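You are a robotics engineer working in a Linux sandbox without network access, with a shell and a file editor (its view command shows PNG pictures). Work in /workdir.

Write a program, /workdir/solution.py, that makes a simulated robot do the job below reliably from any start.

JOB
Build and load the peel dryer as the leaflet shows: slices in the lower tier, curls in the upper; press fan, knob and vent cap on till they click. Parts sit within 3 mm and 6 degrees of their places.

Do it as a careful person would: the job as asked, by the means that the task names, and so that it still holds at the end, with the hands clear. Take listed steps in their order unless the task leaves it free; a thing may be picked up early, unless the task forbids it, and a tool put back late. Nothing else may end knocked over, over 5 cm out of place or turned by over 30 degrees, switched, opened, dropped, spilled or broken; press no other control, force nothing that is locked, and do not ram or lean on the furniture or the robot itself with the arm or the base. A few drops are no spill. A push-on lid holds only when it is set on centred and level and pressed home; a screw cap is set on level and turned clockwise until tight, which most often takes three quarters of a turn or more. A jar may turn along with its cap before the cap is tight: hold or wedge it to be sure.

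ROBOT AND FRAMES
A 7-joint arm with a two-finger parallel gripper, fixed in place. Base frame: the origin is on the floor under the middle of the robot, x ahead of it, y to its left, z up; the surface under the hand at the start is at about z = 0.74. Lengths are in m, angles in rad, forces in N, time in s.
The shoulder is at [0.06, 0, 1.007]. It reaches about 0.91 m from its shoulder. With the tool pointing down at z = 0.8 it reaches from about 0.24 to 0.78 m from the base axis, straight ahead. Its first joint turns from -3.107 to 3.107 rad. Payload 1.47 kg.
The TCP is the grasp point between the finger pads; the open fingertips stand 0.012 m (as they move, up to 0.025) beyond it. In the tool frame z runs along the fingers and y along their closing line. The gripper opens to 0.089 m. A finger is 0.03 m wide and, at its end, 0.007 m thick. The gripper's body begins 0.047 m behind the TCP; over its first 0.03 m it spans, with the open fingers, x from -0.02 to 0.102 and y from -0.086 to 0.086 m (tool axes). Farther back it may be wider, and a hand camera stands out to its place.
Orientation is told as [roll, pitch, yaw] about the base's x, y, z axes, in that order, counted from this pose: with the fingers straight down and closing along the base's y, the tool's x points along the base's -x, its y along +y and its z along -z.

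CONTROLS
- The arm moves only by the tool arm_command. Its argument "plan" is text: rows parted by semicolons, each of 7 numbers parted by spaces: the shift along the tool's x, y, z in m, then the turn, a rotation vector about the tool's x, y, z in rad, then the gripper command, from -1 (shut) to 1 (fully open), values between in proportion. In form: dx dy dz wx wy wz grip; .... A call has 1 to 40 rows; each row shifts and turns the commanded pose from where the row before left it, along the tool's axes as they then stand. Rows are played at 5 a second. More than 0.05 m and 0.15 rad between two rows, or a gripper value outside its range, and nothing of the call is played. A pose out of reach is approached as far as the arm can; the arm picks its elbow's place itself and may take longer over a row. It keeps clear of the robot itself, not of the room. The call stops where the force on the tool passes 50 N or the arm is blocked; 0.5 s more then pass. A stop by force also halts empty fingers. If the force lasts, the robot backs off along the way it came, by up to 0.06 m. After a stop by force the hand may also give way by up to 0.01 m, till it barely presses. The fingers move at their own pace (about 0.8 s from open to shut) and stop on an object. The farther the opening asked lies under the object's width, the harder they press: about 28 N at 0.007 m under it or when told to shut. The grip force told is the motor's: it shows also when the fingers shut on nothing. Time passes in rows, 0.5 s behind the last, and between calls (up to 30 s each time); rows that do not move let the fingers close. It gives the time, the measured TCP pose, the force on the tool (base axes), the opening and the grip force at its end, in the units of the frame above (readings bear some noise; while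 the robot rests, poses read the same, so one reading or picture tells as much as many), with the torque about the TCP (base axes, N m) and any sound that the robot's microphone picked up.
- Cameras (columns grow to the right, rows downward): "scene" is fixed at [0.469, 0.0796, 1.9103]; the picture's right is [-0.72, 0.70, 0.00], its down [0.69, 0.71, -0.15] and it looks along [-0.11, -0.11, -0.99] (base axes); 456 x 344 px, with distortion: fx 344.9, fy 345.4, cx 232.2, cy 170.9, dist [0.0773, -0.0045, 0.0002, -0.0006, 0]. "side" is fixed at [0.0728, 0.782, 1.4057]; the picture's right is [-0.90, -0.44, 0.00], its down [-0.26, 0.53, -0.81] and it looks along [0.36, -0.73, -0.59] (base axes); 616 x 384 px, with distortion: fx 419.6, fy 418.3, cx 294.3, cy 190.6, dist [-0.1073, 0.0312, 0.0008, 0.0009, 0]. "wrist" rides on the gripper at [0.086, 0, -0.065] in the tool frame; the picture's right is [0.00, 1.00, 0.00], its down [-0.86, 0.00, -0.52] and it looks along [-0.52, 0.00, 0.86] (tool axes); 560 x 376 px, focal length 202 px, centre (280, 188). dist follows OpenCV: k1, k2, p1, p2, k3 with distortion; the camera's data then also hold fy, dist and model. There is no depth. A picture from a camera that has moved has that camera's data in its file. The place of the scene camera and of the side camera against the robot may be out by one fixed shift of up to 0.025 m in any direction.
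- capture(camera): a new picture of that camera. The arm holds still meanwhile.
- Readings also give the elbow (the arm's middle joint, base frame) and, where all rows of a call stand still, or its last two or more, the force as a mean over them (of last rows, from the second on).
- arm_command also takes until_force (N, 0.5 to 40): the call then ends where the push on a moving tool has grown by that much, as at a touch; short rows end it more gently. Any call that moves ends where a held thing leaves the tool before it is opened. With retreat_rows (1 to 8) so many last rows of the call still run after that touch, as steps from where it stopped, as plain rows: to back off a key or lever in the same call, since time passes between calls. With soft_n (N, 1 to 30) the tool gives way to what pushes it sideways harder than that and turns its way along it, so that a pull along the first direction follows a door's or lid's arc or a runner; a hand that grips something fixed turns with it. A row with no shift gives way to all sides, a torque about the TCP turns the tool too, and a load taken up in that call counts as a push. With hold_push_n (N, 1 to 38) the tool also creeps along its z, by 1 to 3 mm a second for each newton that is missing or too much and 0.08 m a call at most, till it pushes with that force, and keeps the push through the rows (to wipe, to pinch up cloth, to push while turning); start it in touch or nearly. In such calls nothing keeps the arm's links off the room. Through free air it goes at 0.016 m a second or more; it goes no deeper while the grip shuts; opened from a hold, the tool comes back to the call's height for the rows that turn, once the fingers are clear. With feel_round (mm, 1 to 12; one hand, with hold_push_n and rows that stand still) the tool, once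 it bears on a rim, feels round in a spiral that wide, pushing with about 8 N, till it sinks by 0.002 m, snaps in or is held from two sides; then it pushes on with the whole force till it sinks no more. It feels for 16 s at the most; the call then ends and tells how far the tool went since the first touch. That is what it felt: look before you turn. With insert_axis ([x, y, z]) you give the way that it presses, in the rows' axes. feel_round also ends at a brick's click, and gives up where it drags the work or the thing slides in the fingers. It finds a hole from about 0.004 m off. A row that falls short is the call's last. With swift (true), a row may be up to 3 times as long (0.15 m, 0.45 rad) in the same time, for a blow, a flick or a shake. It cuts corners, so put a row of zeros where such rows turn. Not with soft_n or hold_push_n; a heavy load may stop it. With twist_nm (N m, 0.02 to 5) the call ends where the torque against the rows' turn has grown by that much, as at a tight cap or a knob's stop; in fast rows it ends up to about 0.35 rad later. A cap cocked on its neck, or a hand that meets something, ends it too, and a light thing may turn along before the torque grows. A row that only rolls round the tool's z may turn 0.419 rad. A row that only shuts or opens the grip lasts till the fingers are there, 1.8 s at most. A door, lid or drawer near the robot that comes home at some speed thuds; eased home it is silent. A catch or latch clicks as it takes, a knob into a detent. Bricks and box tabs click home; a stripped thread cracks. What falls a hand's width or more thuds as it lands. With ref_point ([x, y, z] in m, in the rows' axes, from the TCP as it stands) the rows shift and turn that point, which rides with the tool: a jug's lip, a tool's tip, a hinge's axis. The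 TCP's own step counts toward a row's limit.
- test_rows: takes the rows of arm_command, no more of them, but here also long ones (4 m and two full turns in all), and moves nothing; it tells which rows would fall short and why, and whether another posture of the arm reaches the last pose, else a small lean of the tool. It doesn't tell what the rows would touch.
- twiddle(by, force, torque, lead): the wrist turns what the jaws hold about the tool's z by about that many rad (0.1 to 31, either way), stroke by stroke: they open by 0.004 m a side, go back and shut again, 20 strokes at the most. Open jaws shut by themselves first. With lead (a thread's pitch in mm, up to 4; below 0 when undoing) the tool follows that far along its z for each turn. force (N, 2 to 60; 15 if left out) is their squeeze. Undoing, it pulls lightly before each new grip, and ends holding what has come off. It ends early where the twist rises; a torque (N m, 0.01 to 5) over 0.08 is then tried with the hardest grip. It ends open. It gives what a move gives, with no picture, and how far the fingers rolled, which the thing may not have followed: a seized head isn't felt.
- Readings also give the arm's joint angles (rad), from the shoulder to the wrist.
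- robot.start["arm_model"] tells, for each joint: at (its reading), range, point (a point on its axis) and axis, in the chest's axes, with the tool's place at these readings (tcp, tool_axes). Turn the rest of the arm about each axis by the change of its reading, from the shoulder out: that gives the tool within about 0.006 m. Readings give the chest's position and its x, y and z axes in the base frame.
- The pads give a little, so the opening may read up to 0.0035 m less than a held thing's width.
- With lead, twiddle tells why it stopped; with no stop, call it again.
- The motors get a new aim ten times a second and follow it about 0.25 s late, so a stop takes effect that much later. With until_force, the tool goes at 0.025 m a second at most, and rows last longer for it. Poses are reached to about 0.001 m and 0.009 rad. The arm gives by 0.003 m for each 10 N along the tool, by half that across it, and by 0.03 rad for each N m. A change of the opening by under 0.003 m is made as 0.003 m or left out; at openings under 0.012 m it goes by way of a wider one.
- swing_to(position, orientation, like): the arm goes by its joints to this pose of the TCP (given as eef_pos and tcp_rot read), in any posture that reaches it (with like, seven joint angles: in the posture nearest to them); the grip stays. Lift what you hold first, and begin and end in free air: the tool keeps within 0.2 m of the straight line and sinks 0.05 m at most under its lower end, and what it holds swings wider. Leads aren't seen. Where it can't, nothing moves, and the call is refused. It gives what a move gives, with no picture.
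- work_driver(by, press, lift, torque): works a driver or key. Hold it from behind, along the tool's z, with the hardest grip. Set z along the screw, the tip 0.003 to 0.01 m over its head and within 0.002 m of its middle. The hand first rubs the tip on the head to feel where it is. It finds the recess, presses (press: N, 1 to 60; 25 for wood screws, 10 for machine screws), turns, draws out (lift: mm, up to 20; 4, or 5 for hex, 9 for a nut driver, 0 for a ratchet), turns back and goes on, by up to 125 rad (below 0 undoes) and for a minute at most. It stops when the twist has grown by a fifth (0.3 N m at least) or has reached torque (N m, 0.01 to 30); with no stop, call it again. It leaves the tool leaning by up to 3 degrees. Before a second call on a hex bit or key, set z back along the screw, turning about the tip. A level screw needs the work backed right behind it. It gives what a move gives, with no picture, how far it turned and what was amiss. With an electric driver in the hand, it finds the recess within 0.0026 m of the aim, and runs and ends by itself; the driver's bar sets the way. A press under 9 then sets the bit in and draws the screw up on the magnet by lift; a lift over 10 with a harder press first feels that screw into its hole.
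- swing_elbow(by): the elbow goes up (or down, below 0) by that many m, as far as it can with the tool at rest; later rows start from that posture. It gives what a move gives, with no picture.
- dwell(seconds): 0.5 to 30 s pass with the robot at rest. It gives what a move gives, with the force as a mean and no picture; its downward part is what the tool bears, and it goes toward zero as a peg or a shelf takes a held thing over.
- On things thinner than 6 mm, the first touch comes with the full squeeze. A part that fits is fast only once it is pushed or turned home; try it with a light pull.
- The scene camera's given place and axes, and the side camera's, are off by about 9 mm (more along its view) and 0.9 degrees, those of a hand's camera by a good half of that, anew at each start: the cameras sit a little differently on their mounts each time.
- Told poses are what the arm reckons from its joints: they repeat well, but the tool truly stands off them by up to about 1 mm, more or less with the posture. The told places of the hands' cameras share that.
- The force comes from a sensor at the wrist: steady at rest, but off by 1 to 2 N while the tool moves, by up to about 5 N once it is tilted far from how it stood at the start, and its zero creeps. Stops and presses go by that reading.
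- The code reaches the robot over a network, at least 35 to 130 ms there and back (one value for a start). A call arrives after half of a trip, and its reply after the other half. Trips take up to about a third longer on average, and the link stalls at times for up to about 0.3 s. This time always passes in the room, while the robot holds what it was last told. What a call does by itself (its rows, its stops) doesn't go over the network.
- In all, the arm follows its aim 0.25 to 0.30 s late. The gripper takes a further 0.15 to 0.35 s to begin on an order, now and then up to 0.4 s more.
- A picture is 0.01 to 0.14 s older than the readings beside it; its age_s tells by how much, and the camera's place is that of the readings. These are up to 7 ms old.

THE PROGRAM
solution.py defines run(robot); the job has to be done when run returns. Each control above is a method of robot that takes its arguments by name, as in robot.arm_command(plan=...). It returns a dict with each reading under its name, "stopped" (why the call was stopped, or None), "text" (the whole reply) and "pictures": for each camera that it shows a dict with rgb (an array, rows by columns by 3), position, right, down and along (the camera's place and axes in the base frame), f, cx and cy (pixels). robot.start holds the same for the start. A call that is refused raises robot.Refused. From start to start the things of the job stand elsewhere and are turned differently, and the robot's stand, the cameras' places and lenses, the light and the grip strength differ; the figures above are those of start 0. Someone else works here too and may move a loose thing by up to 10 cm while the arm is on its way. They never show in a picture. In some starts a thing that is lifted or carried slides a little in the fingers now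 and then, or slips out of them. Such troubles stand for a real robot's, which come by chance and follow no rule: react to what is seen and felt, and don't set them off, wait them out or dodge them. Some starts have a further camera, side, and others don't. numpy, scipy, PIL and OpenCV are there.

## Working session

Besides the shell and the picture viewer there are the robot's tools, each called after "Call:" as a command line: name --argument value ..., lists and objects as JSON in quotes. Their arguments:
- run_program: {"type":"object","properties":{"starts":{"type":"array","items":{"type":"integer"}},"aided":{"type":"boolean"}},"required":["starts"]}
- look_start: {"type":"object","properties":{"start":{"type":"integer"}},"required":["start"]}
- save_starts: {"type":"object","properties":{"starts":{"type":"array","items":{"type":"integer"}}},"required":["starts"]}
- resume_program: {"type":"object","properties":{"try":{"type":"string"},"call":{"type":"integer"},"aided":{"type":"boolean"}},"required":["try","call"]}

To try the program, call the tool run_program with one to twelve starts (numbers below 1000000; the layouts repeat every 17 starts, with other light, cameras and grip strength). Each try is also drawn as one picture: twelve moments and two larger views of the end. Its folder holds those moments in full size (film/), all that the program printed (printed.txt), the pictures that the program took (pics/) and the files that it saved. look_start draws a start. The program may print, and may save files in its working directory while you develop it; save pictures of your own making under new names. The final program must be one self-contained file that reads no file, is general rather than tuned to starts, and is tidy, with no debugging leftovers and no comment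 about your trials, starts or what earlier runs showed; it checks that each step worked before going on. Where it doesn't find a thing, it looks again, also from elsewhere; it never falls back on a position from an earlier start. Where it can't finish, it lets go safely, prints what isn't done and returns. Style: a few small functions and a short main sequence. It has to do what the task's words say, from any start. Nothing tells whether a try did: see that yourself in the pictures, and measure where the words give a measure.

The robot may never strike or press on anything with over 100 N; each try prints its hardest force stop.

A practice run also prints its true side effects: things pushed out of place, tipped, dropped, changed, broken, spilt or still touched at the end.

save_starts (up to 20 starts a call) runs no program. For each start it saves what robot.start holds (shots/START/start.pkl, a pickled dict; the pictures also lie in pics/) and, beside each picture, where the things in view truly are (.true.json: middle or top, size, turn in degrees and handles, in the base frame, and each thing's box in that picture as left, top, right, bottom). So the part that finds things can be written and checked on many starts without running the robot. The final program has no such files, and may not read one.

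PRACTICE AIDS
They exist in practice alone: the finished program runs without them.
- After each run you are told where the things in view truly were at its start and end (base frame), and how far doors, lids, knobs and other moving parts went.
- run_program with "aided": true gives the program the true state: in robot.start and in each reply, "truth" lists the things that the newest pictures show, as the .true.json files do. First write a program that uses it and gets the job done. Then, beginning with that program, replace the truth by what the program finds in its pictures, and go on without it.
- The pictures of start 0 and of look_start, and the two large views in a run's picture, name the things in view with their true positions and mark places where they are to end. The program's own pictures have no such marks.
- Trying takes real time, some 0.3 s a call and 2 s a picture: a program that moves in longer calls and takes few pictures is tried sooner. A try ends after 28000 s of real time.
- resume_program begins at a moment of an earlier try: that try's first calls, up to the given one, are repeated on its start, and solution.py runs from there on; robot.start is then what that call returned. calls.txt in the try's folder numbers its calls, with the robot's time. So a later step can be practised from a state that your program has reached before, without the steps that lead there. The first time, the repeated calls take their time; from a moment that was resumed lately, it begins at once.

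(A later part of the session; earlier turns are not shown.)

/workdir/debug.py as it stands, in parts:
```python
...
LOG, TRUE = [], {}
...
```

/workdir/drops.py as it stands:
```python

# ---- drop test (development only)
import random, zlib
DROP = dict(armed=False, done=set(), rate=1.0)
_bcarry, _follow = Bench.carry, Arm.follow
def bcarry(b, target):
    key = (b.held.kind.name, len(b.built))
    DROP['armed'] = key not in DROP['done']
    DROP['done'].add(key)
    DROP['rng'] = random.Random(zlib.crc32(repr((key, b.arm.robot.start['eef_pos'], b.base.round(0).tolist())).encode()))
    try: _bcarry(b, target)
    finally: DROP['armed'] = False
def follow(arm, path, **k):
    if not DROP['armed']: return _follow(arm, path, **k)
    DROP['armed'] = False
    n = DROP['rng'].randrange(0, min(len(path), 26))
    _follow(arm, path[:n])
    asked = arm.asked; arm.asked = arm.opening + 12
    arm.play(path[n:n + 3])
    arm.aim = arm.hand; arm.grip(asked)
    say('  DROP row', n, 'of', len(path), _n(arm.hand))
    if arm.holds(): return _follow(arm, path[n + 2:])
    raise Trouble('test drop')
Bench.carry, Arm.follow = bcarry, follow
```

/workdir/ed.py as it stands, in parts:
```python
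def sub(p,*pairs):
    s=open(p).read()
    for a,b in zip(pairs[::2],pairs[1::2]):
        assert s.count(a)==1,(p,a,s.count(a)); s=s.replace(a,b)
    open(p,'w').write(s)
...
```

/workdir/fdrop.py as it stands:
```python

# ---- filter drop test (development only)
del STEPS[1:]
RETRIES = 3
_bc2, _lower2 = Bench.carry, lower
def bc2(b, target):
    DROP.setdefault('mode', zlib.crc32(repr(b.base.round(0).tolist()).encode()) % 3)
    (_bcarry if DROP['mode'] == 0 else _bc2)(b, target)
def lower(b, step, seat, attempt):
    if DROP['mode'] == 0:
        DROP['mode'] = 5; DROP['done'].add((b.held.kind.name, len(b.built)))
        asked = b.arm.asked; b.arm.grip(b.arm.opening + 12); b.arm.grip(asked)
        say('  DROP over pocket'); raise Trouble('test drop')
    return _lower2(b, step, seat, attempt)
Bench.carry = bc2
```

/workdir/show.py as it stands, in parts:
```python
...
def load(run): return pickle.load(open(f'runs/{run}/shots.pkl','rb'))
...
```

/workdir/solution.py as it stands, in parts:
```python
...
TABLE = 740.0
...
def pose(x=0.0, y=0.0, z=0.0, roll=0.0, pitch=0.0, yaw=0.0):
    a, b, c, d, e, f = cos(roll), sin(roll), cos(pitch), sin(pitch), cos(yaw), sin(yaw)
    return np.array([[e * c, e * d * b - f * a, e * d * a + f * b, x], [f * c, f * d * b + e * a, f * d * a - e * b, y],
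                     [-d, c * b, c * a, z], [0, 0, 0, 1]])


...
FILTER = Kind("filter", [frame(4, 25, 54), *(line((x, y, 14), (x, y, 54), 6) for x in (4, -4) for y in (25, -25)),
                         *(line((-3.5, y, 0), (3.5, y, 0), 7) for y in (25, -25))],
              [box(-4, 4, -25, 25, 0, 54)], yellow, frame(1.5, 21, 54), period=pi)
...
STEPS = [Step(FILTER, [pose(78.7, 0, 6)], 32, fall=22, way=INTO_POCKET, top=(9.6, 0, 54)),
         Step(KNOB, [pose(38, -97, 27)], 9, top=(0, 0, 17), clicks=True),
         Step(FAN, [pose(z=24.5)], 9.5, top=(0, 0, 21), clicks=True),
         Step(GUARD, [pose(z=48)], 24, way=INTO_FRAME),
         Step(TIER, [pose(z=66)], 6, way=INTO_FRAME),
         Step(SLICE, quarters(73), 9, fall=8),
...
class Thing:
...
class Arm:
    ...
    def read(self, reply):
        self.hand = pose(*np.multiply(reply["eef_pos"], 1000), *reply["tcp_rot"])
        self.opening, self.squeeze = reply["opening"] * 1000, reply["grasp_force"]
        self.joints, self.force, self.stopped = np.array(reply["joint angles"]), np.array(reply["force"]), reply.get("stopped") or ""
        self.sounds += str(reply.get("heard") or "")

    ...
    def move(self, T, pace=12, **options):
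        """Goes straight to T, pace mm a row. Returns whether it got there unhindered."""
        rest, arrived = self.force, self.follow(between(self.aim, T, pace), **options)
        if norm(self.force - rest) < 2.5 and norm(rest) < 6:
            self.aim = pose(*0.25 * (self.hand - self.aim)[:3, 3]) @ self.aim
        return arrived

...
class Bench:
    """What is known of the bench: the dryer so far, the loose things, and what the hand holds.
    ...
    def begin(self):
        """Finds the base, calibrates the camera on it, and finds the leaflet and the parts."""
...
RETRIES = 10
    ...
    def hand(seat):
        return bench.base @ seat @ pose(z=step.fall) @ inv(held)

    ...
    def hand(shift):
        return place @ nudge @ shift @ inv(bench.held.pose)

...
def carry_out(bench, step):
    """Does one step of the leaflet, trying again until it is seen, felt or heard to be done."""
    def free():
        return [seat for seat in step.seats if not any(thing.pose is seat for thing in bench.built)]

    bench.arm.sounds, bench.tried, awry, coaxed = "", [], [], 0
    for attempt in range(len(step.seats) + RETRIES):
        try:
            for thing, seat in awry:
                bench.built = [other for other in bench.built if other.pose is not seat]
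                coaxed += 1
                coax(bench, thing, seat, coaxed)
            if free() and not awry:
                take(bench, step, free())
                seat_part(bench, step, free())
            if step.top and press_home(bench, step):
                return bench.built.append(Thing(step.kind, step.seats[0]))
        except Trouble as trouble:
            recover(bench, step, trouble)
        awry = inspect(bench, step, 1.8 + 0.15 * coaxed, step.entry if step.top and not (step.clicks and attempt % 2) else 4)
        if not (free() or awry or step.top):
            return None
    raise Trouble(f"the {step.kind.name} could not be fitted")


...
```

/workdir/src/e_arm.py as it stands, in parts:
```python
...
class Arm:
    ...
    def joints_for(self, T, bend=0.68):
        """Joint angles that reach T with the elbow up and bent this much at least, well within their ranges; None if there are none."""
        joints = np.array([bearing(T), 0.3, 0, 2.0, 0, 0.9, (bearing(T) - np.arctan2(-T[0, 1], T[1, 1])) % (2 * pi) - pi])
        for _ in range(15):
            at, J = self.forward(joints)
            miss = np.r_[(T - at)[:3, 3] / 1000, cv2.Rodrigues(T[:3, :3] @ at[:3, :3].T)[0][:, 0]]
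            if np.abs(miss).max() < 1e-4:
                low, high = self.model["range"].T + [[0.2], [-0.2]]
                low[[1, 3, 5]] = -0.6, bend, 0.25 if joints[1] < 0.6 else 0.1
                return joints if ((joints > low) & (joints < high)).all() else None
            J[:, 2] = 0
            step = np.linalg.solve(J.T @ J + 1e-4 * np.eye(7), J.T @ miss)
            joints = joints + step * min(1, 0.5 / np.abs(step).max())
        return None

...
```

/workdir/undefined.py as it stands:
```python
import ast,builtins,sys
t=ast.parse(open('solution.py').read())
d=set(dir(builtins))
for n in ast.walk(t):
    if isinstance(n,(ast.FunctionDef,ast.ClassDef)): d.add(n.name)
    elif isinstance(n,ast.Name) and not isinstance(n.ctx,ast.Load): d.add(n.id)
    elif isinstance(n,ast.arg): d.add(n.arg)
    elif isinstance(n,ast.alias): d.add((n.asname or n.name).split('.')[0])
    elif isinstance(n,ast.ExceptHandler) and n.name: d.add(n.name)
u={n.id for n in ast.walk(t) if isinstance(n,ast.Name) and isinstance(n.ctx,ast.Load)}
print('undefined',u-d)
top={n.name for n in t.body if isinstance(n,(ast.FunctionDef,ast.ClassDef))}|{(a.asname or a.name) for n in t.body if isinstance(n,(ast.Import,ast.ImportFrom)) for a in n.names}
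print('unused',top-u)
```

```bash
cd /workdir && cat build.sh resume.py x.py t30.py meas.py unaided.py; cat m054.txt | head -3; ls runs | tail -30
```

```text
cd /workdir; cat src/[a-z]_*.py > solution.py; [ "$1" = final ] || cat debug.py >> solution.py; [ "$1" = drops ] && cat drops.py >> solution.py; [ "$1" = fdrop ] && cat drops.py fdrop.py >> solution.py; python -c "import ast;ast.parse(open('solution.py').read())"
"""usage: resume.py run picindex script.py  -> solution.py that restores the bench as it was at that picture and runs script's main(bench)"""
import sys,pickle,base64,glob,subprocess,re,numpy as np
run,i,script=sys.argv[1],int(sys.argv[2]),sys.argv[3]
d=sorted(glob.glob(f'/workdir/runs/{run}'))[-1]; p=pickle.load(open(d+'/log.pkl','rb'))[i]
state={k:p.get(k) for k in ('hand','opening','base','held','built','loose','mount','white','leaflet','asked','tried','holder','spots','aim','grip','footing')}
n=int(re.search(r'start(\d+)',d).group(1))
state['start']=p.get('start') or {k:v for k,v in pickle.load(open(f'/workdir/shots/{n}/start.pkl','rb')).items() if k!='pictures'}
call=int(re.search(rf'pic {i} call (\d+)',open(d+'/log.txt').read()).group(1))
subprocess.run('sh build.sh',shell=True)
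open('solution.py','a').write(f'''
import base64
STATE=pickle.loads(base64.b64decode({base64.b64encode(pickle.dumps(state))!r}))
KINDS={{k.name:k for k in [*GRIPS,BASE]}}
class Proxy:
    def __init__(s,r): s.r=r; s.start={{**STATE['start'],**r.start}}; s.start.update(eef_pos=(STATE['hand'][:3,3]/1000).tolist(),tcp_rot=numbers(STATE['hand'])[3:].tolist(),opening=STATE['opening']/1000)
    def __getattr__(s,n): return getattr(s.r,n)
def run(robot):
    b=Bench(Proxy(robot)); S=STATE
    b.camera.mount,b.camera.white,b.base,b.leaflet,b.tried,b.holder=S['mount'],S['white'],S['base'],S['leaflet'],S['tried'] or [],S['holder'] or []
    TRUE['robot']=robot; b.spots=S['spots'] or []; b.grip=GRIPS[KINDS[S['grip']]] if S['grip'] else None
    b.built=[Thing(KINDS[k],T) for k,T in S['built']]; b.loose=[Thing(KINDS[k],T,s) for k,T,s in S['loose']]
    b.footing=S['footing']; b.held=S['held'] and Thing(KINDS[S['held'][0]],S['held'][1])
    b.arm.asked=S['asked'] if S['asked'] is not None else max(0,S['opening']-8*bool(S['held']))
    b.arm.play([b.arm.aim])
    try: main(b)
    except Exception: print(traceback.format_exc()[-900:])
    finally: pickle.dump(LOG, open('log.pkl', 'wb'))
'''+open(script).read())
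print('resume',d.split('/')[-1],'call',call)
def main(b):
    b.arm.aim = b.arm.hand
    for t in b.built:
        for st in STEPS:
            for seat in st.seats:
                if st.kind is t.kind and np.allclose(seat, t.pose): t.pose = seat
    global RETRIES; RETRIES = 3
    carry_out(b, STEPS[9]); square_up(b); say('END', verdict(TRUE['robot'].capture(camera='scene').get('truth')))
from unaided import *
import sys
for run in sys.argv[1:]:
    r=Run(run); print(run)
    H=[r.hand(k)[1] for k in range(len(r.fs))]; seen=[]
    for k in range(12,len(H)-1):
        for kind,z,tz,step in ((SLICE,73,66,STEPS[5]),(CURL,107,100,STEPS[7])):
            mid=r.base@pose(z=z)
            if abs(H[k][2,3]-mid[2,3]-150)<4 and abs(H[k+1][2,3]-mid[2,3]-120)<4 and abs(apart(H[k],mid)-50)<6 and abs(apart(H[k+1],mid)-35)<6:
                vs=[r.view(k,50),r.view(k+1,50)]
                T=fit(TIER,r.base@pose(z=tz),vs,[5,5,.7,.002,.002,.05]); base=T@pose(z=-tz)
                vs=[v.behind(moved(TIER.solids,T)) for v in vs]; out=[]
                for seat in step.seats:
                    F=fit(SEATED[kind],base@seat,vs,[3,3,.2,.002,.002,0]); s=likeness(kind,F,vs,TRUST)
                    out.append(f'({(inv(base@seat)@F)[0,3]:5.1f},{(inv(base@seat)@F)[1,3]:5.1f}) {s:.2f}' if s>.45 else ' '*18)
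                print(' ',k,kind.name[0],'tier',(inv(r.base)@base)[:2,3].round(1),*out)
import numpy as np,sys
# start: base x y yaw; filter; guard; tier up; 4 slices; tier low; 4 curls; lid; fan; cap  (mm)
for line in open(sys.argv[1]):
    n,*v=line.split(); v=np.array(v,float); a=np.radians(v[2]); R=np.array([[np.cos(a),-np.sin(a)],[np.sin(a),np.cos(a)]])
    P=(v[3:].reshape(-1,2)-v[:2])@R-[-8,24]
    q=lambda p:np.hypot(*(np.abs(p)-31).T)
    print(n,'filter %.1f guard %.1f tiers %.1f %.1f lid %.1f fan %.1f cap %.1f'%(np.hypot(*(P[0]-[78.7,0])),*np.hypot(*P[[1,7,2,12,13,14]].T)),
      'slices %.1f (in tier %.1f) curls %.1f (in tier %.1f)'%(q(P[3:7]).max(),q(P[3:7]-P[7]).max(),q(P[8:12]).max(),q(P[8:12]-P[2]).max()),
      len({tuple(s) for s in np.sign(P[3:7])})==len({tuple(s) for s in np.sign(P[8:12])})==4)
"""views and calibration from the saved pictures of a run without log"""
from dev import *
import json
class Run:
    def __init__(s,run):
        s.fs=sorted(glob.glob(f'/workdir/runs/{run}/pics/*_wrist.png'))[1:]; s.cam=Camera()
        s.calls=[l.split() for l in open(f'/workdir/runs/{run}/calls.txt') if 'capture' in l]
        V=[s.view(k,89) for k in range(10)]
        base=max((settle(BASE,T,V[:1]) for T in V[0].search(BASE,pose(*V[0].hand[:2,3],TABLE),520)),key=lambda t:t.score)
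        x,y,_,_,_,yaw=numbers(base.pose); s.base=calibrate(s.cam,V[6:10]+V[:1]+V[1:6:2],pose(x,y,TABLE,yaw=yaw)); s.far=V[1:6]
    def hand(s,k):
        j=json.load(open(s.fs[k][:-3]+'json')); C=np.eye(4); C[:3,:3]=np.c_[j['right'],j['down'],j['along']]; C[:3,3]=np.multiply(j['position'],1000)
        U,_,W=np.linalg.svd(C[:3,:3]); C[:3,:3]=U@W
        return j,C@inv(Camera().mount)
    def view(s,k,opening=60):
        j,H=s.hand(k); return View(s.cam,dict(j,rgb=cv2.imread(s.fs[k])[...,::-1]),H,moved(hand_solids(opening),H))
195 530 344 -36 601 322 539 368 539 368 581 373 494 362 532 411 543 323 538 367 496 361 582 372 545 324 532 411 539 368 538 368 539 368
196 525 60 -90 549 -10 550 68 550 67 582 99 579 36 518 38 519 99 550 67 581 35 581 99 519 37 519 99 550 68 549 68 550 68
197 487 -45 -89 512 -115 510 -37 510 -37 542 -68 479 -7 541 -7 479 -70 510 -38 540 -5 542 -67 479 -6 480 -70 510 -36 511 -37 510 -36
047_start185
047_start186
047_start187
047_start188
047_start189
047_start190
047_start191
047_start192
047_start193
047_start194
048_start192
049_start192
050_start192
051_start150
052_start189
052_start192
053_start189
054_start195
054_start196
054_start197
054_start198
054_start199
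054_start200
054_start201
054_start202
054_start203
054_start204
054_start205
054_start206
055_start201
```

```bash
cd /workdir && ls shots | tr '\n' ' '; echo; cat runs/055_start201/printed.txt | tail -20; cat runs/054_start201/printed.txt; sed -n '90,135p' runs/054_start201/calls.txt | cut -c1-150; cat debug.py
```

```text
0 1 10 11 12 13 14 15 16 2 3 4 5 6 7 8 9 
0.85 872 [ 0.42  1.37  0.    0.78 -0.    0.15  0.  ]
  up [-0.1  0.  70.3] [ 0.42  1.19  0.    0.9  -0.01  0.2   0.  ]
  down True  [0.2 0.4 0.5] 0.001 [ 0.42  1.37  0.    0.78 -0.01  0.15  0.01]
0.88 882 [ 0.42  1.46  0.    0.62 -0.    0.18  0.  ]
  up [ 0.3  0.4 69.4] [ 0.42  1.26  0.01  0.8  -0.01  0.21  0.  ]
  down True  [-0.1  0.5 -1.1] 0.002 [ 0.42  1.46  0.01  0.62 -0.01  0.18  0.  ]
0.9 888 False
  up [-0.3  0.4 69.8] [ 0.42  1.3   0.    0.74 -0.02  0.21  0.01]
  down True  [-0.6 -0.1  1.6] 0.003 [ 0.42  1.56  0.01  0.45 -0.02  0.24  0.  ]
0.95 892 False
  up [ 0.1 -0.1 69.5] [ 0.41  1.31  0.01  0.74 -0.02  0.14  0.01]
  down True  [-1.9 -0.4 -0.7] 0.001 [ 0.42  1.58  0.01  0.45 -0.02  0.16  0.01]
1.05 893 [ 0.42  1.59  0.    0.51 -0.   -0.01  0.  ]
  up [ 0.3 -0.  69.5] [ 0.41  1.31  0.    0.83 -0.02 -0.04  0.01]
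  down True  [-0.9 -0.2 -0.5] 0.003 [ 0.42  1.57  0.01  0.54 -0.02 -0.02  0.01]
Trying again: the knob is not where it seemed.
Trying again: the fallen knob is not where it seemed.
Trying again: no knob was found that can be gripped.
Trying again: no knob was found that can be gripped.
Trying again: no knob was found that can be gripped.
Trying again: no knob was found that can be gripped.
Trying again: no knob was found that can be gripped.
Trying again: no knob was found that can be gripped.
Trying again: no knob was found that can be gripped.
Trying again: no knob was found that can be gripped.
Trying again: no knob was found that can be gripped.
Stopped: the knob could not be fitted. Not done: knob, fan, guard, tier, slice, tier, curl, lid, cap.
90 173.2 s arm_command
91 175.8 s swing_to
92 177.3 s swing_to
93 178.4 s swing_to
94 179.5 s dwell
95 179.5 s capture
96 182.2 s swing_to
97 183.2 s dwell
98 183.3 s capture
99 186.4 s swing_to
100 187.5 s dwell
101 187.6 s capture
102 190.7 s swing_to
103 191.8 s dwell
104 191.8 s capture
105 207.7 s arm_command
106 209.5 s arm_command
107 210.9 s arm_command
108 214.0 s swing_to
109 215.1 s dwell
110 215.2 s capture
111 216.3 s swing_to
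112 217.4 s dwell
113 217.4 s capture
114 221.1 s swing_to
115 222.1 s dwell
116 222.2 s capture
117 223.9 s swing_to
118 225.0 s dwell
119 225.1 s capture
120 227.2 s swing_to
121 228.3 s dwell
122 228.3 s capture
123 230.4 s swing_to
124 231.4 s dwell
125 231.5 s capture
126 234.0 s swing_to
127 235.1 s dwell
128 235.2 s capture
129 249.6 s swing_to
130 250.7 s dwell
131 250.7 s capture
132 254.1 s arm_command
133 257.4 s swing_to
134 258.5 s dwell
135 258.5 s capture


# ---- development only
import pickle, time, traceback
LOG, TRUE = [], {}
for _f in FALLEN.values():
    for _i, _k in enumerate(_f): _k.name += '2' * _i
np.set_printoptions(suppress=True, linewidth=250)
def _n(T): return (numbers(T) * [1, 1, 1, 57.3, 57.3, 57.3]).round(1).tolist()
_out = open('log.txt', 'w')
def say(*a): print(*a, file=_out, flush=True)
def _wrap(owner, name, after=None, before=None):
    get = (lambda: owner[name]) if isinstance(owner, dict) else (lambda: getattr(owner, name))
    f = get()
    def g(*a, **k):
        state = before(*a, **k) if before else None
        try: r = f(*a, **k)
        except Trouble as t:
            say('   !!', name, t); raise
        if after: after(r, state, *a, **k)
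        return r
    owner.__setitem__(name, g) if isinstance(owner, dict) else setattr(owner, name, g)
CALLS, FORCES = [0], []
def _read(r, s, arm, reply):
    arm.last = reply; CALLS[0] += 1; FORCES.append(reply['force'][2])
    if reply.get('heard') or reply.get('stopped'): say('      heard', reply.get('heard'), 'stopped', reply.get('stopped'), reply['force'], reply.get('torque'))
_wrap(Arm, 'read', _read)
def _truth(b, kind, T):
    names = {'air filter': FILTER, 'fan guard': GUARD, 'drying tier': TIER, 'mandarin slice': SLICE, 'peel curl': CURL, 'dryer lid': LID, 'fan': FAN, 'vent cap': CAP}
    mid = apply(T, [0, 0, kind.bounds[:, 2].max() / 2])
    d = [np.multiply(t['centre'], 1000) - mid for t in TRUE.get('last') or [] if names.get(t['name']) is kind and 'centre' in t]
    return (min(d, key=norm) @ b.arm.hand[:3, :3]).round(1).tolist() if d else ''
def _near(kind, spot):
    word = {FILTER: 'filter', GUARD: 'guard', TIER: 'tier', SLICE: 'slice', CURL: 'curl', LID: 'lid', CAP: 'cap', KNOB: 'knob', FAN: 'fan'}[kind]
    return [(np.multiply(t['centre'], 1000).round().tolist(), t.get('tilt')) for t in TRUE.get('last') or [] if t['name'].endswith(word) and 'centre' in t and norm(np.multiply(t['centre'][:2], 1000) - spot[:2, 3]) < 130]
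def _look(v, s, b):
    CALLS[0] += 1
    v.index = len(LOG)
    LOG.append(dict(rgb=(v.image * 255).round().astype(np.uint8), f=v.focal, cx=v.centre[0], cy=v.centre[1], hand=v.hand, opening=b.arm.opening, solids=v.solids,
                    base=b.base, footing=b.footing, held=b.held and (b.held.kind.name, b.held.pose), built=[(t.kind.name, t.pose) for t in b.built],
                    loose=[(t.kind.name, t.pose, t.score) for t in b.loose], mount=b.camera.mount, white=b.camera.white, leaflet=b.leaflet,
                    asked=b.arm.asked, tried=list(b.tried), holder=b.holder, spots=b.spots, grip=next((k.name for k in GRIPS if GRIPS[k] is b.grip), None), aim=b.arm.aim, truth=TRUE.get('last'), start={k: v for k, v in b.arm.robot.start.items() if k not in ('pictures', 'truth')}))
    say('    pic', v.index, 'call', CALLS[0] - 1, 't', b.arm.last['time'], _n(v.hand))
_wrap(Bench, 'look', _look)
_wrap(Bench, 'travel')
_wrap(Arm, 'swing', None, lambda arm, T: distance(arm.hand, T) < 15 and arm.holds() and say('      drift', (T - arm.hand)[:3, 3].round(1).tolist(), (arm.joints - arm.joints_for(T)).round(2).tolist()))
_wrap(Bench, 'hunt', lambda r, s, b, kinds, spot: say('    hunt', _n(spot)[:3], [(t.kind.name, _n(t.pose), round(float(t.score), 2)) for t in b.loose if not any(t is o for o in s)], 'TRUE', _near(kinds[0], spot)), lambda b, *a: list(b.loose))
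_wrap(Bench, 'refresh', lambda r, s, b, v, span, *k: say('    loose', [(t.kind.name, *t.pose[:3, 3].round().astype(int).tolist(), round(np.degrees(np.arccos(min(1, t.pose[2, 2])))), round(float(t.score), 2)) for t in b.loose if span > 200 or not any(t is o for o in s)]), lambda b, v, span, *k: list(b.loose))
_wrap(Bench, 'begin', lambda r, s, b: say('BEGIN base', _n(b.base), 'mount', _n(inv(Camera().mount) @ b.camera.mount), 'leaflet', len(b.leaflet)))
def _track(r, s, b, views):
    top = [t for t in b.built if t.kind in (BASE, TIER, LID)][-1]
    say('    track', top.kind.name, _n(inv(s @ top.pose) @ b.base @ top.pose), round(likeness(top.kind, b.base @ top.pose, [v.behind(b.dryer(but=top)) for v in views], TRUST), 2))
_wrap(Bench, 'track', _track, lambda b, v: b.base)
_wrap(Bench, 'watch_held', lambda r, s, b, *v: say('    held', _n(b.held.pose @ inv(s))[3:], (b.held.pose - s)[:3, 3].round(1).tolist(), round(b.held.score, 2), 'open', round(b.arm.opening, 1), b.arm.squeeze, 'true', _truth(b, b.held.kind, b.arm.hand @ b.held.pose)), lambda b, *v: b.held.pose)
_wrap(Arm, "move", lambda r, s, arm, T, *a, **k: (k or a == (0.8,)) and say('      move', a, k, r, 'left', (T - arm.hand)[:3, 3].round(1).tolist(), 'F', arm.last['force']))
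_wrap(Arm, 'grip', lambda r, s, arm, o: say('      grip', round(o, 1), '->', round(arm.opening, 1), arm.squeeze))
_wrap(Arm, 'feel_round', lambda r, s, arm: say('      feel', (arm.hand - s)[:3, 3].round(1)), lambda arm: arm.hand)
_wrap(globals(), 'press_home', lambda r, s, b, step: say('  pressed', r, b.arm.sounds, 'max', max(FORCES, default=0)), lambda *a: FORCES.clear())
_wrap(globals(), 'lower', lambda r, s, b, step, seat, k: say('    lower', k, r, _n(inv(b.base @ seat) @ b.arm.hand @ b.held.pose)))
_wrap(globals(), 'plan_grip', lambda r, s, b, step, seats, part, *a, **k: say('    grip plan', _n(inv(part.pose) @ r), 'part', _n(part.pose), 'cpu', round(time.process_time() - s, 1)), lambda *a, **k: time.process_time())
_wrap(globals(), 'plan_rest', lambda r, s, b: say('    rest', _n(r), 'part tilt', round(np.degrees(np.arccos((r @ b.held.pose)[2, 2].clip(-1, 1))))))
_wrap(globals(), 'carry_out', None, lambda b, step: say('STEP', step.kind.name))
for _name in ('take', 'seat_part', 'press_home', 'recover', 'let_go', 'coax', 'draw_out', 'slide'):
    _wrap(globals(), _name, None, lambda *a, _name=_name: say('  ' + _name, 'call', CALLS[0] - 1))
def _errors(b, step):
    base = [t for t in TRUE.get('last') or [] if t['name'] == 'peel dryer base']
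    return [_truth(b, step.kind, b.base @ seat) for seat in step.seats if any(t.pose is seat for t in b.built)]
_wrap(globals(), 'inspect', lambda r, s, b, step, *tol: say('  inspect', sum(t.kind is step.kind for t in b.built), 'built; awry', [_n(inv(b.base @ seat) @ t.pose) for t, seat in r], 'loose', [(_n(inv(b.base) @ t.pose), round(float(t.score), 2)) for t in b.loose if t.kind is step.kind and apart(t.pose, b.base) < 110], 'true', _errors(b, step)))
LEVEL = []
_wrap(globals(), 'fit', lambda r, s, kind, T, views, slack: list(slack[:3]) == [3, 3, 0.2] and LEVEL.append((kind, r, views)))
def _food(r, s, b, step, *a):
    for kind, T, views in LEVEL:
        true = [np.multiply(t['centre'], 1000) for t in TRUE.get('last') or [] if t['name'].endswith(step.kind.name) and 'centre' in t]
        if true: say('    food', step.kind.name, [v.index for v in views], (inv(b.base) @ T)[:2, 3].round(1).tolist(), 'off truth', min(((c - T[:3, 3])[:2] for c in true), key=norm).round(1).tolist(), round(likeness(kind, T, views), 2))
    LEVEL.clear()
_wrap(globals(), 'inspect', _food)
_carry = carry_out
def carry_out(bench, step):
    try: _carry(bench, step)
    except Trouble as t:
        print('SKIP', t)
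        if step.kind in (TIER, LID): raise
_run = run
def run(robot):
    t = time.time()
    capture = robot.capture
    class Spy:
        def __getattr__(s, n): return getattr(robot0, n)
        def capture(s, **k):
            r = capture(**k); TRUE['last'] = r.get('truth'); return r
    robot0, robot = robot, Spy()
    try: _run(robot)
    except Exception:
        say(traceback.format_exc()); print(traceback.format_exc()[-600:])
    finally:
        if TRUE.get('last'): say('END', verdict(robot0.capture(camera='scene').get('truth')))
        pickle.dump(LOG, open('log.pkl', 'wb')); print('real', round(time.time() - t), 'cpu', round(time.process_time()), 'pics', len(LOG))
def verdict(truth):
    get = lambda word: [t for t in truth or [] if t['name'].endswith(word) and 'centre' in t]
    at = lambda t: pose(*np.multiply(t['centre'], 1000), yaw=radians(t['yaw']))
    if not get('base'): return 'no truth'
    B = at(get('base')[0]) @ pose(-8, 24, -36); out = []
    tiers = sorted(get('tier'), key=lambda t: t['centre'][2])
    for word, seats, parent in (('filter', [(78.7, 0, 33)], None), ('knob', [(38, -97, 35)], None), ('fan', [(0, 0, 35)], None), ('guard', [(0, 0, 56)], None), ('tier', [(0, 0, 86), (0, 0, 120)], None),
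                        ('slice', [(x, y, 76) for x in (31, -31) for y in (31, -31)], 0), ('curl', [(x, y, 117) for x in (31, -31) for y in (31, -31)], 1), ('lid', [(0, 0, 145)], None), ('cap', [(0, 0, 157)], None)):
        e = []
        for t in sorted(get(word), key=lambda t: t['centre'][2]):
            d = min(((inv(B) @ at(t))[:3, 3] - s for s in seats), key=norm); e.append(f'{norm(d):.1f}')
            if parent is not None and len(tiers) == 2: e[-1] += f'/{norm(d[:2] - (inv(B) @ at(tiers[parent]))[:2, 3]):.1f}'
            if 4 < t.get('tilt', 0) < 176: e[-1] += f"@{t['tilt']}"
        if e: out.append(word + ' ' + ' '.join(e))
    return '; '.join(out)
```

```bash
cd /workdir && cat src/a_geo.py src/b_kinds.py src/d_world.py
```

```text
"""Builds and loads the peel dryer, guided by the hand camera and by touch.

Lengths are in mm. A pose is a 4x4 matrix. The hand's frame has z up along the fingers, y along their closing
line and the camera on its -x side; a part's frame lies at the middle of its underside.
"""
from contextlib import suppress
from copy import copy
from dataclasses import dataclass, field
from functools import cache
from itertools import combinations_with_replacement, islice, product
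from math import cos, sin

import cv2
import numpy as np
from numpy import pi, radians
from numpy.linalg import inv, norm
from scipy.ndimage import maximum_filter1d, minimum_filter1d
from scipy.optimize import least_squares
from scipy.spatial.transform import Rotation

TABLE = 740.0
SHOULDER = np.array([60.0, 0.0])


class Trouble(Exception):
    """A step did not work."""


# ---------------------------------------------------------------- geometry

def pose(x=0.0, y=0.0, z=0.0, roll=0.0, pitch=0.0, yaw=0.0):
    a, b, c, d, e, f = cos(roll), sin(roll), cos(pitch), sin(pitch), cos(yaw), sin(yaw)
    return np.array([[e * c, e * d * b - f * a, e * d * a + f * b, x], [f * c, f * d * b + e * a, f * d * a - e * b, y],
                     [-d, c * b, c * a, z], [0, 0, 0, 1]])


def numbers(T):
    """The six arguments of pose() that give T."""
    return np.r_[T[:3, 3], Rotation.from_matrix(T[:3, :3]).as_euler("xyz")]


def apply(T, points):
    return np.asarray(points, float) @ T[:3, :3].T + T[:3, 3]


def bearing(T):
    return np.arctan2(T[1, 3] - SHOULDER[1], T[0, 3] - SHOULDER[0])


def angle(A, B):
    return np.arccos(np.clip(((A[:3, :3] * B[:3, :3]).sum() - 1) / 2, -1, 1))


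def apart(A, B):
    return norm(A[:2, 3] - B[:2, 3])


def distance(A, B):
    return norm(A[:3, 3] - B[:3, 3])


def twist(A, B):
    """The shift and the rotation vector that lead from A to B, in A's axes."""
    change = inv(A) @ B
    return np.r_[change[:3, 3], Rotation.from_matrix(change[:3, :3]).as_rotvec()]


def between(A, B, pace):
    """Poses on the straight way from A to B, at most pace mm apart, without A."""
    change, poses = twist(A, B), []
    count = int(max(distance(A, B) / pace, angle(A, B) / min(0.05, pace / 80))) + 1
    for k in range(1, count + 1):
        T = pose(*change[:3] * k / count)
        T[:3, :3] = Rotation.from_rotvec(change[3:] * k / count).as_matrix()
        poses.append(A @ T)
    return poses


def leaning(T, tilts, count):
    """T tilted about its point 10 mm up, by each of the tilts in count directions."""
    return [T @ pose(z=10, roll=tilt * np.cos(a), pitch=tilt * np.sin(a)) @ pose(z=-10)
            for tilt in tilts for a in np.arange(count) * 2 * pi / count]


def levelled(T):
    return pose(*apply(T, [0, 0, 10]), yaw=numbers(T)[5]) @ pose(z=-10)


def cheapest(options, extra):
    """Of (cost, choice) pairs, the one that is cheapest with the extra cost added."""
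    best = (np.inf, None)
    for cost, choice in sorted(options, key=lambda option: option[0]):
        if cost >= best[0]:
            break
        best = min(best, (cost + extra(choice, best[0] - cost), choice), key=lambda option: option[0])
    return best


def line(a, b, count=16):
    """Points along an edge, each followed by the edge's direction."""
    a, b = np.array(a, float), np.array(b, float)
    return np.c_[np.linspace(a, b, count + 2)[1:-1], np.tile((b - a) / norm(b - a), (count, 1))]


def frame(x, y, z):
    corners = [(x, y, z), (-x, y, z), (-x, -y, z), (x, -y, z)]
    return np.vstack([line(a, b, int(np.clip(norm(np.subtract(a, b)) / 4, 7, 24)))
                      for a, b in zip(corners, corners[1:] + corners[:1])])


def circle(radius, z, count=40):
    a = np.arange(count) * 2 * pi / count
    return np.c_[radius * np.cos(a), radius * np.sin(a), z + 0 * a, -np.sin(a), np.cos(a), 0 * a]


def box(x0, x1, y0, y1, z0, z1):
    """A convex solid: eighteen rows of planes that are negative inside."""
    return np.tile(np.c_[np.vstack([np.eye(3), -np.eye(3)]), [-x1, -y1, -z1, x0, y0, z0]], (3, 1))


def drum(radius, z0, z1):
    return np.vstack([np.c_[circle(1, 0, 16)[:, :3], np.full(16, -radius)], [0, 0, 1, -z1], [0, 0, -1, z0]])


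def walls(outer, inner, z0, z1):
    return [box(inner, outer, -outer, outer, z0, z1) @ pose(yaw=k * pi / 2) for k in range(4)]


def moved(solids, T):
    return list(np.reshape(solids, (-1, 18, 4)) @ inv(T))


def nearby(solids, points, margin):
    """The solids that come within the margin of the box round the points."""
    solids, low, high = np.reshape(solids, (-1, 18, 4)), points.min(axis=0), points.max(axis=0)
    gaps = solids @ np.r_[(low + high) / 2, 1] - np.abs(solids[..., :3]) @ (high - low) / 2
    return solids[gaps.max(axis=1) < margin]


def clearance(points, solids, most=30):
    solids = nearby(solids, points, most).astype(np.float32)
    return (solids[..., :3] @ points.T.astype(np.float32) + solids[..., 3:]).max(axis=1).min(initial=most)


def hidden(points, eye, solids):
    """Which points the solids hide from the eye."""
    solids = nearby(solids, np.vstack([points, eye]), 0)
    here, there = solids[..., :3] @ points.T + solids[..., 3:] + 0.4, solids @ np.r_[eye, 1][:, None] + 0.4
    crossing = here / (here - there - 1e-9)
    return (np.where(there < here, crossing, 0).max(axis=1) < np.where(there >= here, crossing, 1).min(axis=1)).any(axis=0)


def fingertip(opening):
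    """How far the fingertips stand beyond the grasp point."""
    return np.sqrt(55 ** 2 - (opening / 2 - 9) ** 2) - 30


def hand_solids(opening):
    """What hides things from the camera: the fingers and the gripper's body."""
    low, half = -fingertip(opening), opening / 2
    finger = [box(-17, 17, half, half + 9, low - 2, 20), box(-17, 17, half, half + 16, low + 5, 45),
              box(-22, 22, half, half + 45, low + 42, 90)]
    return finger + moved(finger, pose(yaw=pi)) + [box(-48, 22, -86, 86, 47, 60)]


def shell(x0, x1, y0, y1, z0, z1, pitch):
    """Points on the faces of a box."""
    axes = [np.linspace(a, b, int((b - a) / pitch) + 2) for a, b in ((x0, x1), (y0, y1), (z0, z1))]
    points = np.array(list(product(*axes)))
    return points[((points == [x0, y0, z0]) | (points == [x1, y1, z1])).any(axis=1)]


@cache
def hand_points(opening):
    """Points on the fingers, the gripper's body and the wrist."""
    low, half = -fingertip(opening), opening / 2
    finger = np.vstack([shell(-15, 15, half, half + 7, low, low + 7, 3.5), shell(-15, 15, half, half + 13.3, low + 7, low + 38, 6),
                        shell(-19, 19, half + 8, half + 42, low + 38, 50, 12)])
    return np.vstack([finger, finger * [1, -1, 1], shell(-102, 20, -86, 86, 47, 77, 22), shell(-55, 55, -55, 55, 77, 280, 50)])


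# ---------------------------------------------------------------- the parts

def green(r, g, b):
    return g > 1.15 * np.maximum(r, b)


def blue(r, g, b):
    return (b > 1.4 * r) & (b > 1.15 * g)


def orange(r, g, b):
    return (b < 0.4 * r) & (g < 0.64 * r)


def amber(r, g, b):
    return (b < 0.6 * r) & (g > 0.62 * r) & (g < 0.88 * r) & (r > 0.6)


def yellow(r, g, b):
    return (b < 0.42 * r) & (g > 0.76 * r)


def grey(r, g, b):
    return np.minimum(np.minimum(r, g), b) > 0.7 * np.maximum(np.maximum(r, g), b)


def white(r, g, b):
    return grey(r, g, b) & (g > 0.6)


def dark(r, g, b):
    return grey(r, g, b) & (g < 0.6)


@dataclass(eq=False)
class Kind:
    """A part's looks and shape.

    rings: show only in its silhouette. fine: edges that show only from near by. outline: the level edge that is searched for.
    patch: points of its colour, of which this share must show it. period: the turn after which it looks the same, 0 if it is round.
    tilt: the least tilt that a fit can tell. upright: the part's own frame, if this is how it looks when it has fallen over.
    favour: what its edges count for against those of a plainer look.
    """
    name: str
    edges: list
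    solids: list
    colour: object
    patch: np.ndarray
    rings: list = ()
    fine: list = ()
    outline: np.ndarray = None
    period: float = 0.0
    count: int = 1
    share: float = 0.8
    tilt: float = 0.14
    upright: np.ndarray = field(default_factory=pose)
    favour: float = 1.0

    def __post_init__(self):
        self.outline = [*self.edges, *self.rings][0] if self.outline is None else self.outline
        self.edges, self.rings, self.fine = (np.vstack([np.zeros((0, 6)), *part]) for part in (self.edges, self.rings, self.fine))
        points = np.vstack([self.edges, self.rings])[:, :3]
        self.radius, self.bounds = norm(points[:, :2], axis=1).max(), np.vstack([points[::3], points[::3] * [1, 1, 0]])
        self.turns = [pose(yaw=yaw) for yaw in np.arange(0, 2 * pi - 0.01, self.period or pi / 12)]

    def fallen(self, upright, edges, patch, **more):
        """How the part looks in another attitude; the edges are given in its own frame."""
        rings, *edges = (np.c_[apply(upright, part[:, :3]), part[:, 3:] @ upright[:3, :3].T] for part in (self.rings, *edges))
        return Kind(f"fallen {self.name}", edges, moved(self.solids, upright), self.colour, patch, [rings],
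                    share=self.share, upright=upright, **more)

    def inverted(self, height, edges, patch):
        return self.fallen(pose(z=height, roll=pi), edges, patch, favour=1.12)

    def lying(self, radius, middle, half, edges, period):
        return self.fallen(pose(-middle, 0, radius, pitch=pi / 2), edges, frame(half / 2, radius / 2, 1.8 * radius),
                           outline=frame(half, radius, radius), period=period)


BASE = Kind("base", [np.vstack([frame(70, 70, 72), frame(64, 64, 72)]), frame(58, 58, 20.6)],
            walls(70, 64, 0, 72) + walls(64, 58, 0, 48) + [box(-70, 70, -118, -70, 0, 26), box(70, 86, -29, 29, 0, 36)],
            grey, frame(67, 67, 72), period=pi / 2)
LEAFLET = Kind("leaflet", [line((0, -210, 5), (0, 210, 5), 80), *(line((0, y, 5), (153, y, 260), 40) for y in (-210, 210))],
               [np.vstack([box(0, 200, -210, 210, 0, 260)[1:], [-0.857, 0, 0.515, -2.6]])],
               white, line((12, -200, 5), (12, 200, 5), 40), period=pi)
FILTER = Kind("filter", [frame(4, 25, 54), *(line((x, y, 14), (x, y, 54), 6) for x in (4, -4) for y in (25, -25)),
                         *(line((-3.5, y, 0), (3.5, y, 0), 7) for y in (25, -25))],
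              [box(-4, 4, -25, 25, 0, 54)], yellow, frame(1.5, 21, 54), period=pi)
KNOB = Kind("knob", [circle(12.5, 17)], [drum(13, 0, 17)], orange, np.vstack([circle(3, 17), circle(8, 17)]),
            rings=[circle(12.5, 17), circle(13.6, 0.5)])
FAN = Kind("fan", [circle(29.2, 1.5), circle(8.9, 20.7, 20)], [drum(9, 0, 20.7), drum(28, 0, 1.5)], blue, circle(20, 2))
GUARD = Kind("guard", [frame(63, 63, 3), circle(9, 15.5, 20)], [box(-63, 63, -63, 63, 0, 3), drum(9, 3, 15.5)],
             dark, frame(60, 60, 3),
             fine=[circle(3.15, 2.7, 4) + [x, y, 0, 0, 0, 0] for x, y in product((-49.5, -31.5, -13.5, 13.5, 31.5, 49.5), repeat=2)],
             period=pi / 2, tilt=0.03)
TIER = Kind("tier", [np.vstack([frame(70, 70, 40), frame(64, 64, 40)]), circle(8, 30, 20), frame(70, 70, 6)],
            walls(70, 64, 6, 40) + [box(-64, 64, -64, 64, 0, 7), box(-60, 60, -1.5, 1.5, 7, 15), box(-1.5, 1.5, -60, 60, 7, 15),
                                    drum(8, 7, 30)],
            green, frame(67, 67, 40), period=pi / 2, count=2, tilt=0.03)
SLICE = Kind("slice", [circle(22.4, 8.2)], [drum(24.5, 0, 8)], amber, np.vstack([circle(8, 8), circle(16, 8)]),
             rings=[circle(24.3, 8), circle(24.3, 0)], count=4)
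CURL = Kind("curl", [circle(14.6, 20.3)], [drum(20, 0, 20.3)], orange, circle(18.5, 16),
            rings=[circle(np.sqrt(20.1 ** 2 - (z - 10.3) ** 2), z) for z in np.linspace(0, 20.6, 5)], count=4, share=0.4, tilt=0.23)
LID = Kind("lid", [frame(70, 70, 9.5), circle(16, 22), circle(12.4, 22)], [box(-70, 70, -70, 70, 0, 9.5), drum(16, 9, 22)], white,
           circle(14.2, 22), period=pi / 2, tilt=0.03)
CAP = Kind("cap", [], [drum(19, 9, 20), drum(11.5, 0, 9)], green, circle(14.5, 20), rings=[circle(19, 17.8), circle(19, 9)])
LOOSE = [FILTER, KNOB, FAN, GUARD, TIER, SLICE, CURL, LID, CAP]
SEATED = {SLICE: Kind("slice in the tier's shade", [circle(24, 8.2)], SLICE.solids, amber, SLICE.patch), CURL: CURL}
HOLDER = [box(-10, 10, -34, 34, 0, 14)]


@dataclass
class Grip:
    """How a part is gripped.

    width: across the grip. tips: height of the fingertips on the part. offsets, spins: the shifts and turns of the
    fingers that may be used. corners: further shifts for a part that is steeply tilted.
    pinch: how far under its width the fingers shut, which is little for food.
    """
    width: float
    tips: float
    offsets: tuple = (0,)
    spins: tuple = tuple(np.arange(24) * pi / 12)
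    corners: tuple = ()
    pinch: float = 8.0

    def __post_init__(self):
        self.soft = self.pinch < 4


GRIPS = {FILTER: Grip(8, 45, spins=(pi / 2, -pi / 2), corners=(21, -21)),
         KNOB: Grip(27, 5), FAN: Grip(18, 12), GUARD: Grip(18, 5), TIER: Grip(16, 17.5), LID: Grip(32, 12), CAP: Grip(38, 11),
         SLICE: Grip(49, 1.5, (11, -11), pinch=2), CURL: Grip(39.5, 6.5, (7, -7), pinch=2)}
FALLEN = {
    FILTER: {Kind("fallen filter", [frame(27, 25, 8), frame(27, 25, 0)], [box(-27, 27, -25, 25, 0, 8)],
                  yellow, line((20, -18, 8), (20, 18, 8)), period=2 * pi, tilt=0.06,
                  upright=pose(-27, 0, 4, pitch=pi / 2)): Grip(50, 2, (0, 17, -17), (0, pi))},
    KNOB: {KNOB.inverted(17, [circle(13.3, 0), circle(3.2, 0)], circle(8, 17)): Grip(27, 4),
           KNOB.lying(13.3, 8.5, 8.5, [circle(12.5, 17), circle(13.3, 0)], pi): Grip(27, 4, (0, 6, -6), (0, pi))},
    FAN: {FAN.inverted(20.7, [circle(29.2, 0), circle(3.2, 0, 20)], circle(15, 20.7)): Grip(58, 10)},
    CURL: {CURL.lying(20, 10.3, 10.3, [circle(16, 20.3), circle(16, 0.3)], pi): Grip(39.5, 6, (0, 4, -4), (0, pi), pinch=2)},
    CAP: {CAP.inverted(20, [circle(19, 9), circle(11.5, 0)], circle(15.5, 11)): Grip(38, 2),
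          CAP.lying(19, 13.5, 4.5, [circle(19, 9), circle(11.5, 0)], 2 * pi): Grip(38, 7, (0, 6, -6), (0, pi))}}
GRIPS.update(pair for forms in FALLEN.values() for pair in forms.items())


@dataclass
class Step:
    """Where a part goes.

    seats: places in the base's frame. entry: how far above its seat the part first meets the dryer.
    fall: how far above its seat it is let go. way: the stages by which it is rocked into its opening.
    top: where it is pressed home. clicks: whether it clicks then.
    """
    kind: Kind
    seats: list
    entry: float
    fall: float = 0.0
    way: list = ()
    top: tuple = ()
    clicks: bool = False

    def __post_init__(self):
        self.soft, self.forms = GRIPS[self.kind].soft, (self.kind, *FALLEN.get(self.kind, ()))


def quarters(z):
    return [pose(x, y, z) for x in (31, -31) for y in (31, -31)]


def rocked(x, y, stages):
    """Poses that lead a part's corner (x, y) in first, from its shift (dx, dy, dz) and the part's tilt in degrees."""
    return [pose(x + dx, y + dy, dz, -radians(roll), radians(pitch)) @ pose(-x, -y) for dx, dy, dz, roll, pitch in stages]


INTO_POCKET = rocked(4, 25, [(-2, -3, 4, 5, 9), (-2, -3, -1.8, 5, 9), (0.8, -3, -2, 5, 9), (0.8, -3, -3, 5, 0),
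                             (0.3, 0, -3, 5, 0), (0.3, 0, -3, 0, 0), (0.2, 0, -4.2, 0, 0)])
INTO_FRAME = rocked(63, 63, [(-3, -3, 5, 4, 4), (-3, -3, -3, 4, 4), (1.3, 1.3, -3, 4, 4),
                             (1.2, 1.2, -3.6, 0, 0), (-0.4, -0.4, -4.2, 0, 0)])

STEPS = [Step(FILTER, [pose(78.7, 0, 6)], 32, fall=22, way=INTO_POCKET, top=(9.6, 0, 54)),
         Step(KNOB, [pose(38, -97, 27)], 9, top=(0, 0, 17), clicks=True),
         Step(FAN, [pose(z=24.5)], 9.5, top=(0, 0, 21), clicks=True),
         Step(GUARD, [pose(z=48)], 24, way=INTO_FRAME),
         Step(TIER, [pose(z=66)], 6, way=INTO_FRAME),
         Step(SLICE, quarters(73), 9, fall=8),
         Step(TIER, [pose(z=100)], 6, way=INTO_FRAME),
         Step(CURL, quarters(107), 8, fall=3),
         Step(LID, [pose(z=134)], 6, way=INTO_FRAME),
         Step(CAP, [pose(z=148)], 8, top=(0, 0, 20), clicks=True)]


def nearest_turn(T, like, period):
    """The pose that looks the same as T and is turned most nearly as like is."""
    turn = numbers(inv(T) @ like)[5]
    return T @ pose(yaw=np.round(turn / period) * period if period else turn)


def calibrate(camera, views, base):
    """Finds the camera's true place on the hand from views of the base, and returns the base's pose."""
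    marks, mount = [], camera.mount
    for view in views:
        fits = [fit(BASE, T, [view], [9, 9, 9, 0.03, 0.03, 0.1])
                for height in (-14, -7, 0, 7, 14) for T in view.search(BASE, base @ pose(z=height), 30)[:1]]
        best = max(fits, key=lambda T: support(BASE, T, [view]), default=base)
        if support(BASE, best, [view]) > 0.7:
            marks.append((view, *view.marks(BASE, nearest_turn(best, base, BASE.period), 1.5)))
    if len(marks) < 4:
        raise Trouble("the base is not clearly seen")

    def misses(x):
        camera.mount, at = mount @ pose(*x[:6]), base @ pose(*x[6:])
        return np.concatenate([((view.project(apply(at, points)) - uv) * across).sum(axis=1) for view, points, uv, across in marks]
                              + [x / [6, 6, 9, 0.02, 0.02, 0.02, 50, 50, 0.01, 0.001, 0.001, 0.2]])

    x = least_squares(misses, np.zeros(12), x_scale="jac", loss="soft_l1", f_scale=0.4).x
    camera.mount, base = mount @ pose(*x[:6]), base @ pose(*x[6:])
    rim = np.vstack([view.colours(apply(base, BASE.patch[None, :, :3]))[0] for view, *_ in marks])
    camera.white = camera.white * np.median(rim, axis=0)
    panel = line((-60, -95, 26), (60, -95, 26))[:, :3]
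    return max((base @ pose(yaw=k * pi / 2) for k in range(4)),
               key=lambda T: sum(view.tints(white, apply(T, panel)).sum() for view, *_ in marks))
```

Call:
save_starts --starts '[201]'

```text
shots/201: start.pkl, pics/000_scene.true.json, pics/000_wrist.true.json, pics/000_side.true.json
```

```bash
cd /workdir && python - <<'E'
from ed import *
sub(E,'"""Joint angles that reach T with the elbow up and bent this much at least, well within their ranges; None if there are none."""','"""Joint angles that reach T well within their ranges, the elbow up and bent this much at least; None if there are none."""')
sub(G,'1.8 + 0.15 * coaxed','1.4 + 0.1 * coaxed')
sub(G,'for attempt in range(len(step.seats) + RETRIES):','for attempt in range(2 * len(step.seats) + RETRIES):')
E
awk 'length>135' src/*.py; cat ed.py; cat > resume2.py <<'E'
"""usage: resume2.py start script.py -> solution.py that begins anew (calibration, survey) in mid-job and runs the script's main(bench)"""
import sys,pickle,base64,subprocess
start={k:v for k,v in pickle.load(open(f'/workdir/shots/{sys.argv[1]}/start.pkl','rb')).items() if k!='pictures'}
subprocess.run('sh build.sh',shell=True)
open('solution.py','a').write(f'''
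import base64
START=pickle.loads(base64.b64decode({base64.b64encode(pickle.dumps(start))!r}))
class Proxy:
    def __init__(s,r): s.r=r; s.start={{**START,**r.start,**r.dwell(seconds=0.5)}}
    def __getattr__(s,n): return getattr(s.r,n)
def run(robot):
    b=Bench(Proxy(robot)); TRUE['robot']=robot
    try: main(b)
    except Exception: print(traceback.format_exc()[-900:])
    finally: pickle.dump(LOG, open('log.pkl', 'wb'))
'''+open(sys.argv[2]).read())
E
cat > x2.py <<'E'
def main(b):
    b.arm.move(pose(z=max(TABLE + 330 - b.arm.hand[2, 3], 0)) @ b.arm.aim)
    b.begin()
    b.loose = [t for t in b.loose if t.kind is not FILTER]; b.holder = []; b.footing = b.base
    b.built.append(Thing(FILTER, STEPS[0].seats[0]))
    b.spots = [s for s in b.spots if norm(s[:2, 3]) < 760]
    global RETRIES; RETRIES = 2
    carry_out(b, STEPS[1])
E
```

```text
def sub(p,*pairs):
    s=open(p).read()
    for a,b in zip(pairs[::2],pairs[1::2]):
        assert s.count(a)==1,(p,a,s.count(a)); s=s.replace(a,b)
    open(p,'w').write(s)
def cut(p,a,b,new):
    s=open(p).read(); i=s.index(a); j=s.index(b,i) if b else len(s); open(p,'w').write(s[:i]+new+s[j:])
A,B,C,D,E,F,G=['/workdir/src/'+n+'.py' for n in 'a_geo b_kinds c_vision d_world e_arm f_bench g_job'.split()]
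```

```bash
cd /workdir && python resume2.py 201 x2.py && python undefined.py
```

```text
undefined set()
unused set()
```

Call:
resume_program --try "054_start201" --call 131 --aided true

```text
start 201: the program ran to its end; ended at 551 s after 128 calls; force stops 0; side effects: none; picture: runs/057_start201/film.png
truly, at the start (base frame, m): peel dryer base middle [0.394, 0.419, 0.776], turned -49.0 degrees; air filter middle [0.742, 0.203, 0.775], turned -45.0 degrees; fan guard middle [0.189, 0.473, 0.756], turned -45.0 degrees; drying tier middle [0.052, 0.64, 0.768], turned 84.0 degrees; mandarin slice middle [0.424, 0.231, 0.759], turned -45.0 degrees; mandarin slice middle [0.48, 0.175, 0.759], turned -45.0 degrees; mandarin slice middle [0.537, 0.118, 0.759], turned -45.0 degrees; mandarin slice middle [0.593, 0.062, 0.759], turned -45.0 degrees; drying tier middle [0.309, 0.593, 0.768], turned -45.0 degrees; peel curl middle [0.478, 0.302, 0.759], turned -160.0 degrees; peel curl middle [0.533, 0.225, 0.759], turned 47.0 degrees; peel curl middle [0.584, 0.188, 0.759], turned 154.0 degrees; peel curl middle [0.557, -0.019, 0.755], turned -56.0 degrees; dryer lid middle [0.2, 0.782, 0.757], turned -128.0 degrees; fan middle [0.697, 0.245, 0.758], turned -131.0 degrees; vent cap middle [0.607, 0.262, 0.758], turned -78.0 degrees
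truly, at the end (base frame, m): peel dryer base middle [0.394, 0.419, 0.776], turned -49.0 degrees; air filter middle [0.458, 0.382, 0.773], turned -49.0 degrees; fan guard middle [0.189, 0.473, 0.756], turned -45.0 degrees; drying tier middle [0.052, 0.64, 0.768], turned 84.0 degrees; mandarin slice middle [0.424, 0.231, 0.759], turned -45.0 degrees; mandarin slice middle [0.48, 0.175, 0.759], turned -45.0 degrees; mandarin slice middle [0.537, 0.118, 0.759], turned -45.0 degrees; mandarin slice middle [0.593, 0.062, 0.759], turned -45.0 degrees; drying tier middle [0.309, 0.593, 0.768], turned -45.0 degrees; peel curl middle [0.478, 0.302, 0.759], turned -160.0 degrees; peel curl middle [0.533, 0.225, 0.759], turned 48.0 degrees; peel curl middle [0.584, 0.188, 0.759], turned 155.0 degrees; peel curl middle [0.557, -0.019, 0.755], turned -56.0 degrees; dryer lid middle [0.2, 0.782, 0.757], turned -128.0 degrees; fan middle [0.697, 0.245, 0.758], turned -131.0 degrees; vent cap middle [0.607, 0.262, 0.758], turned -78.0 degrees
```

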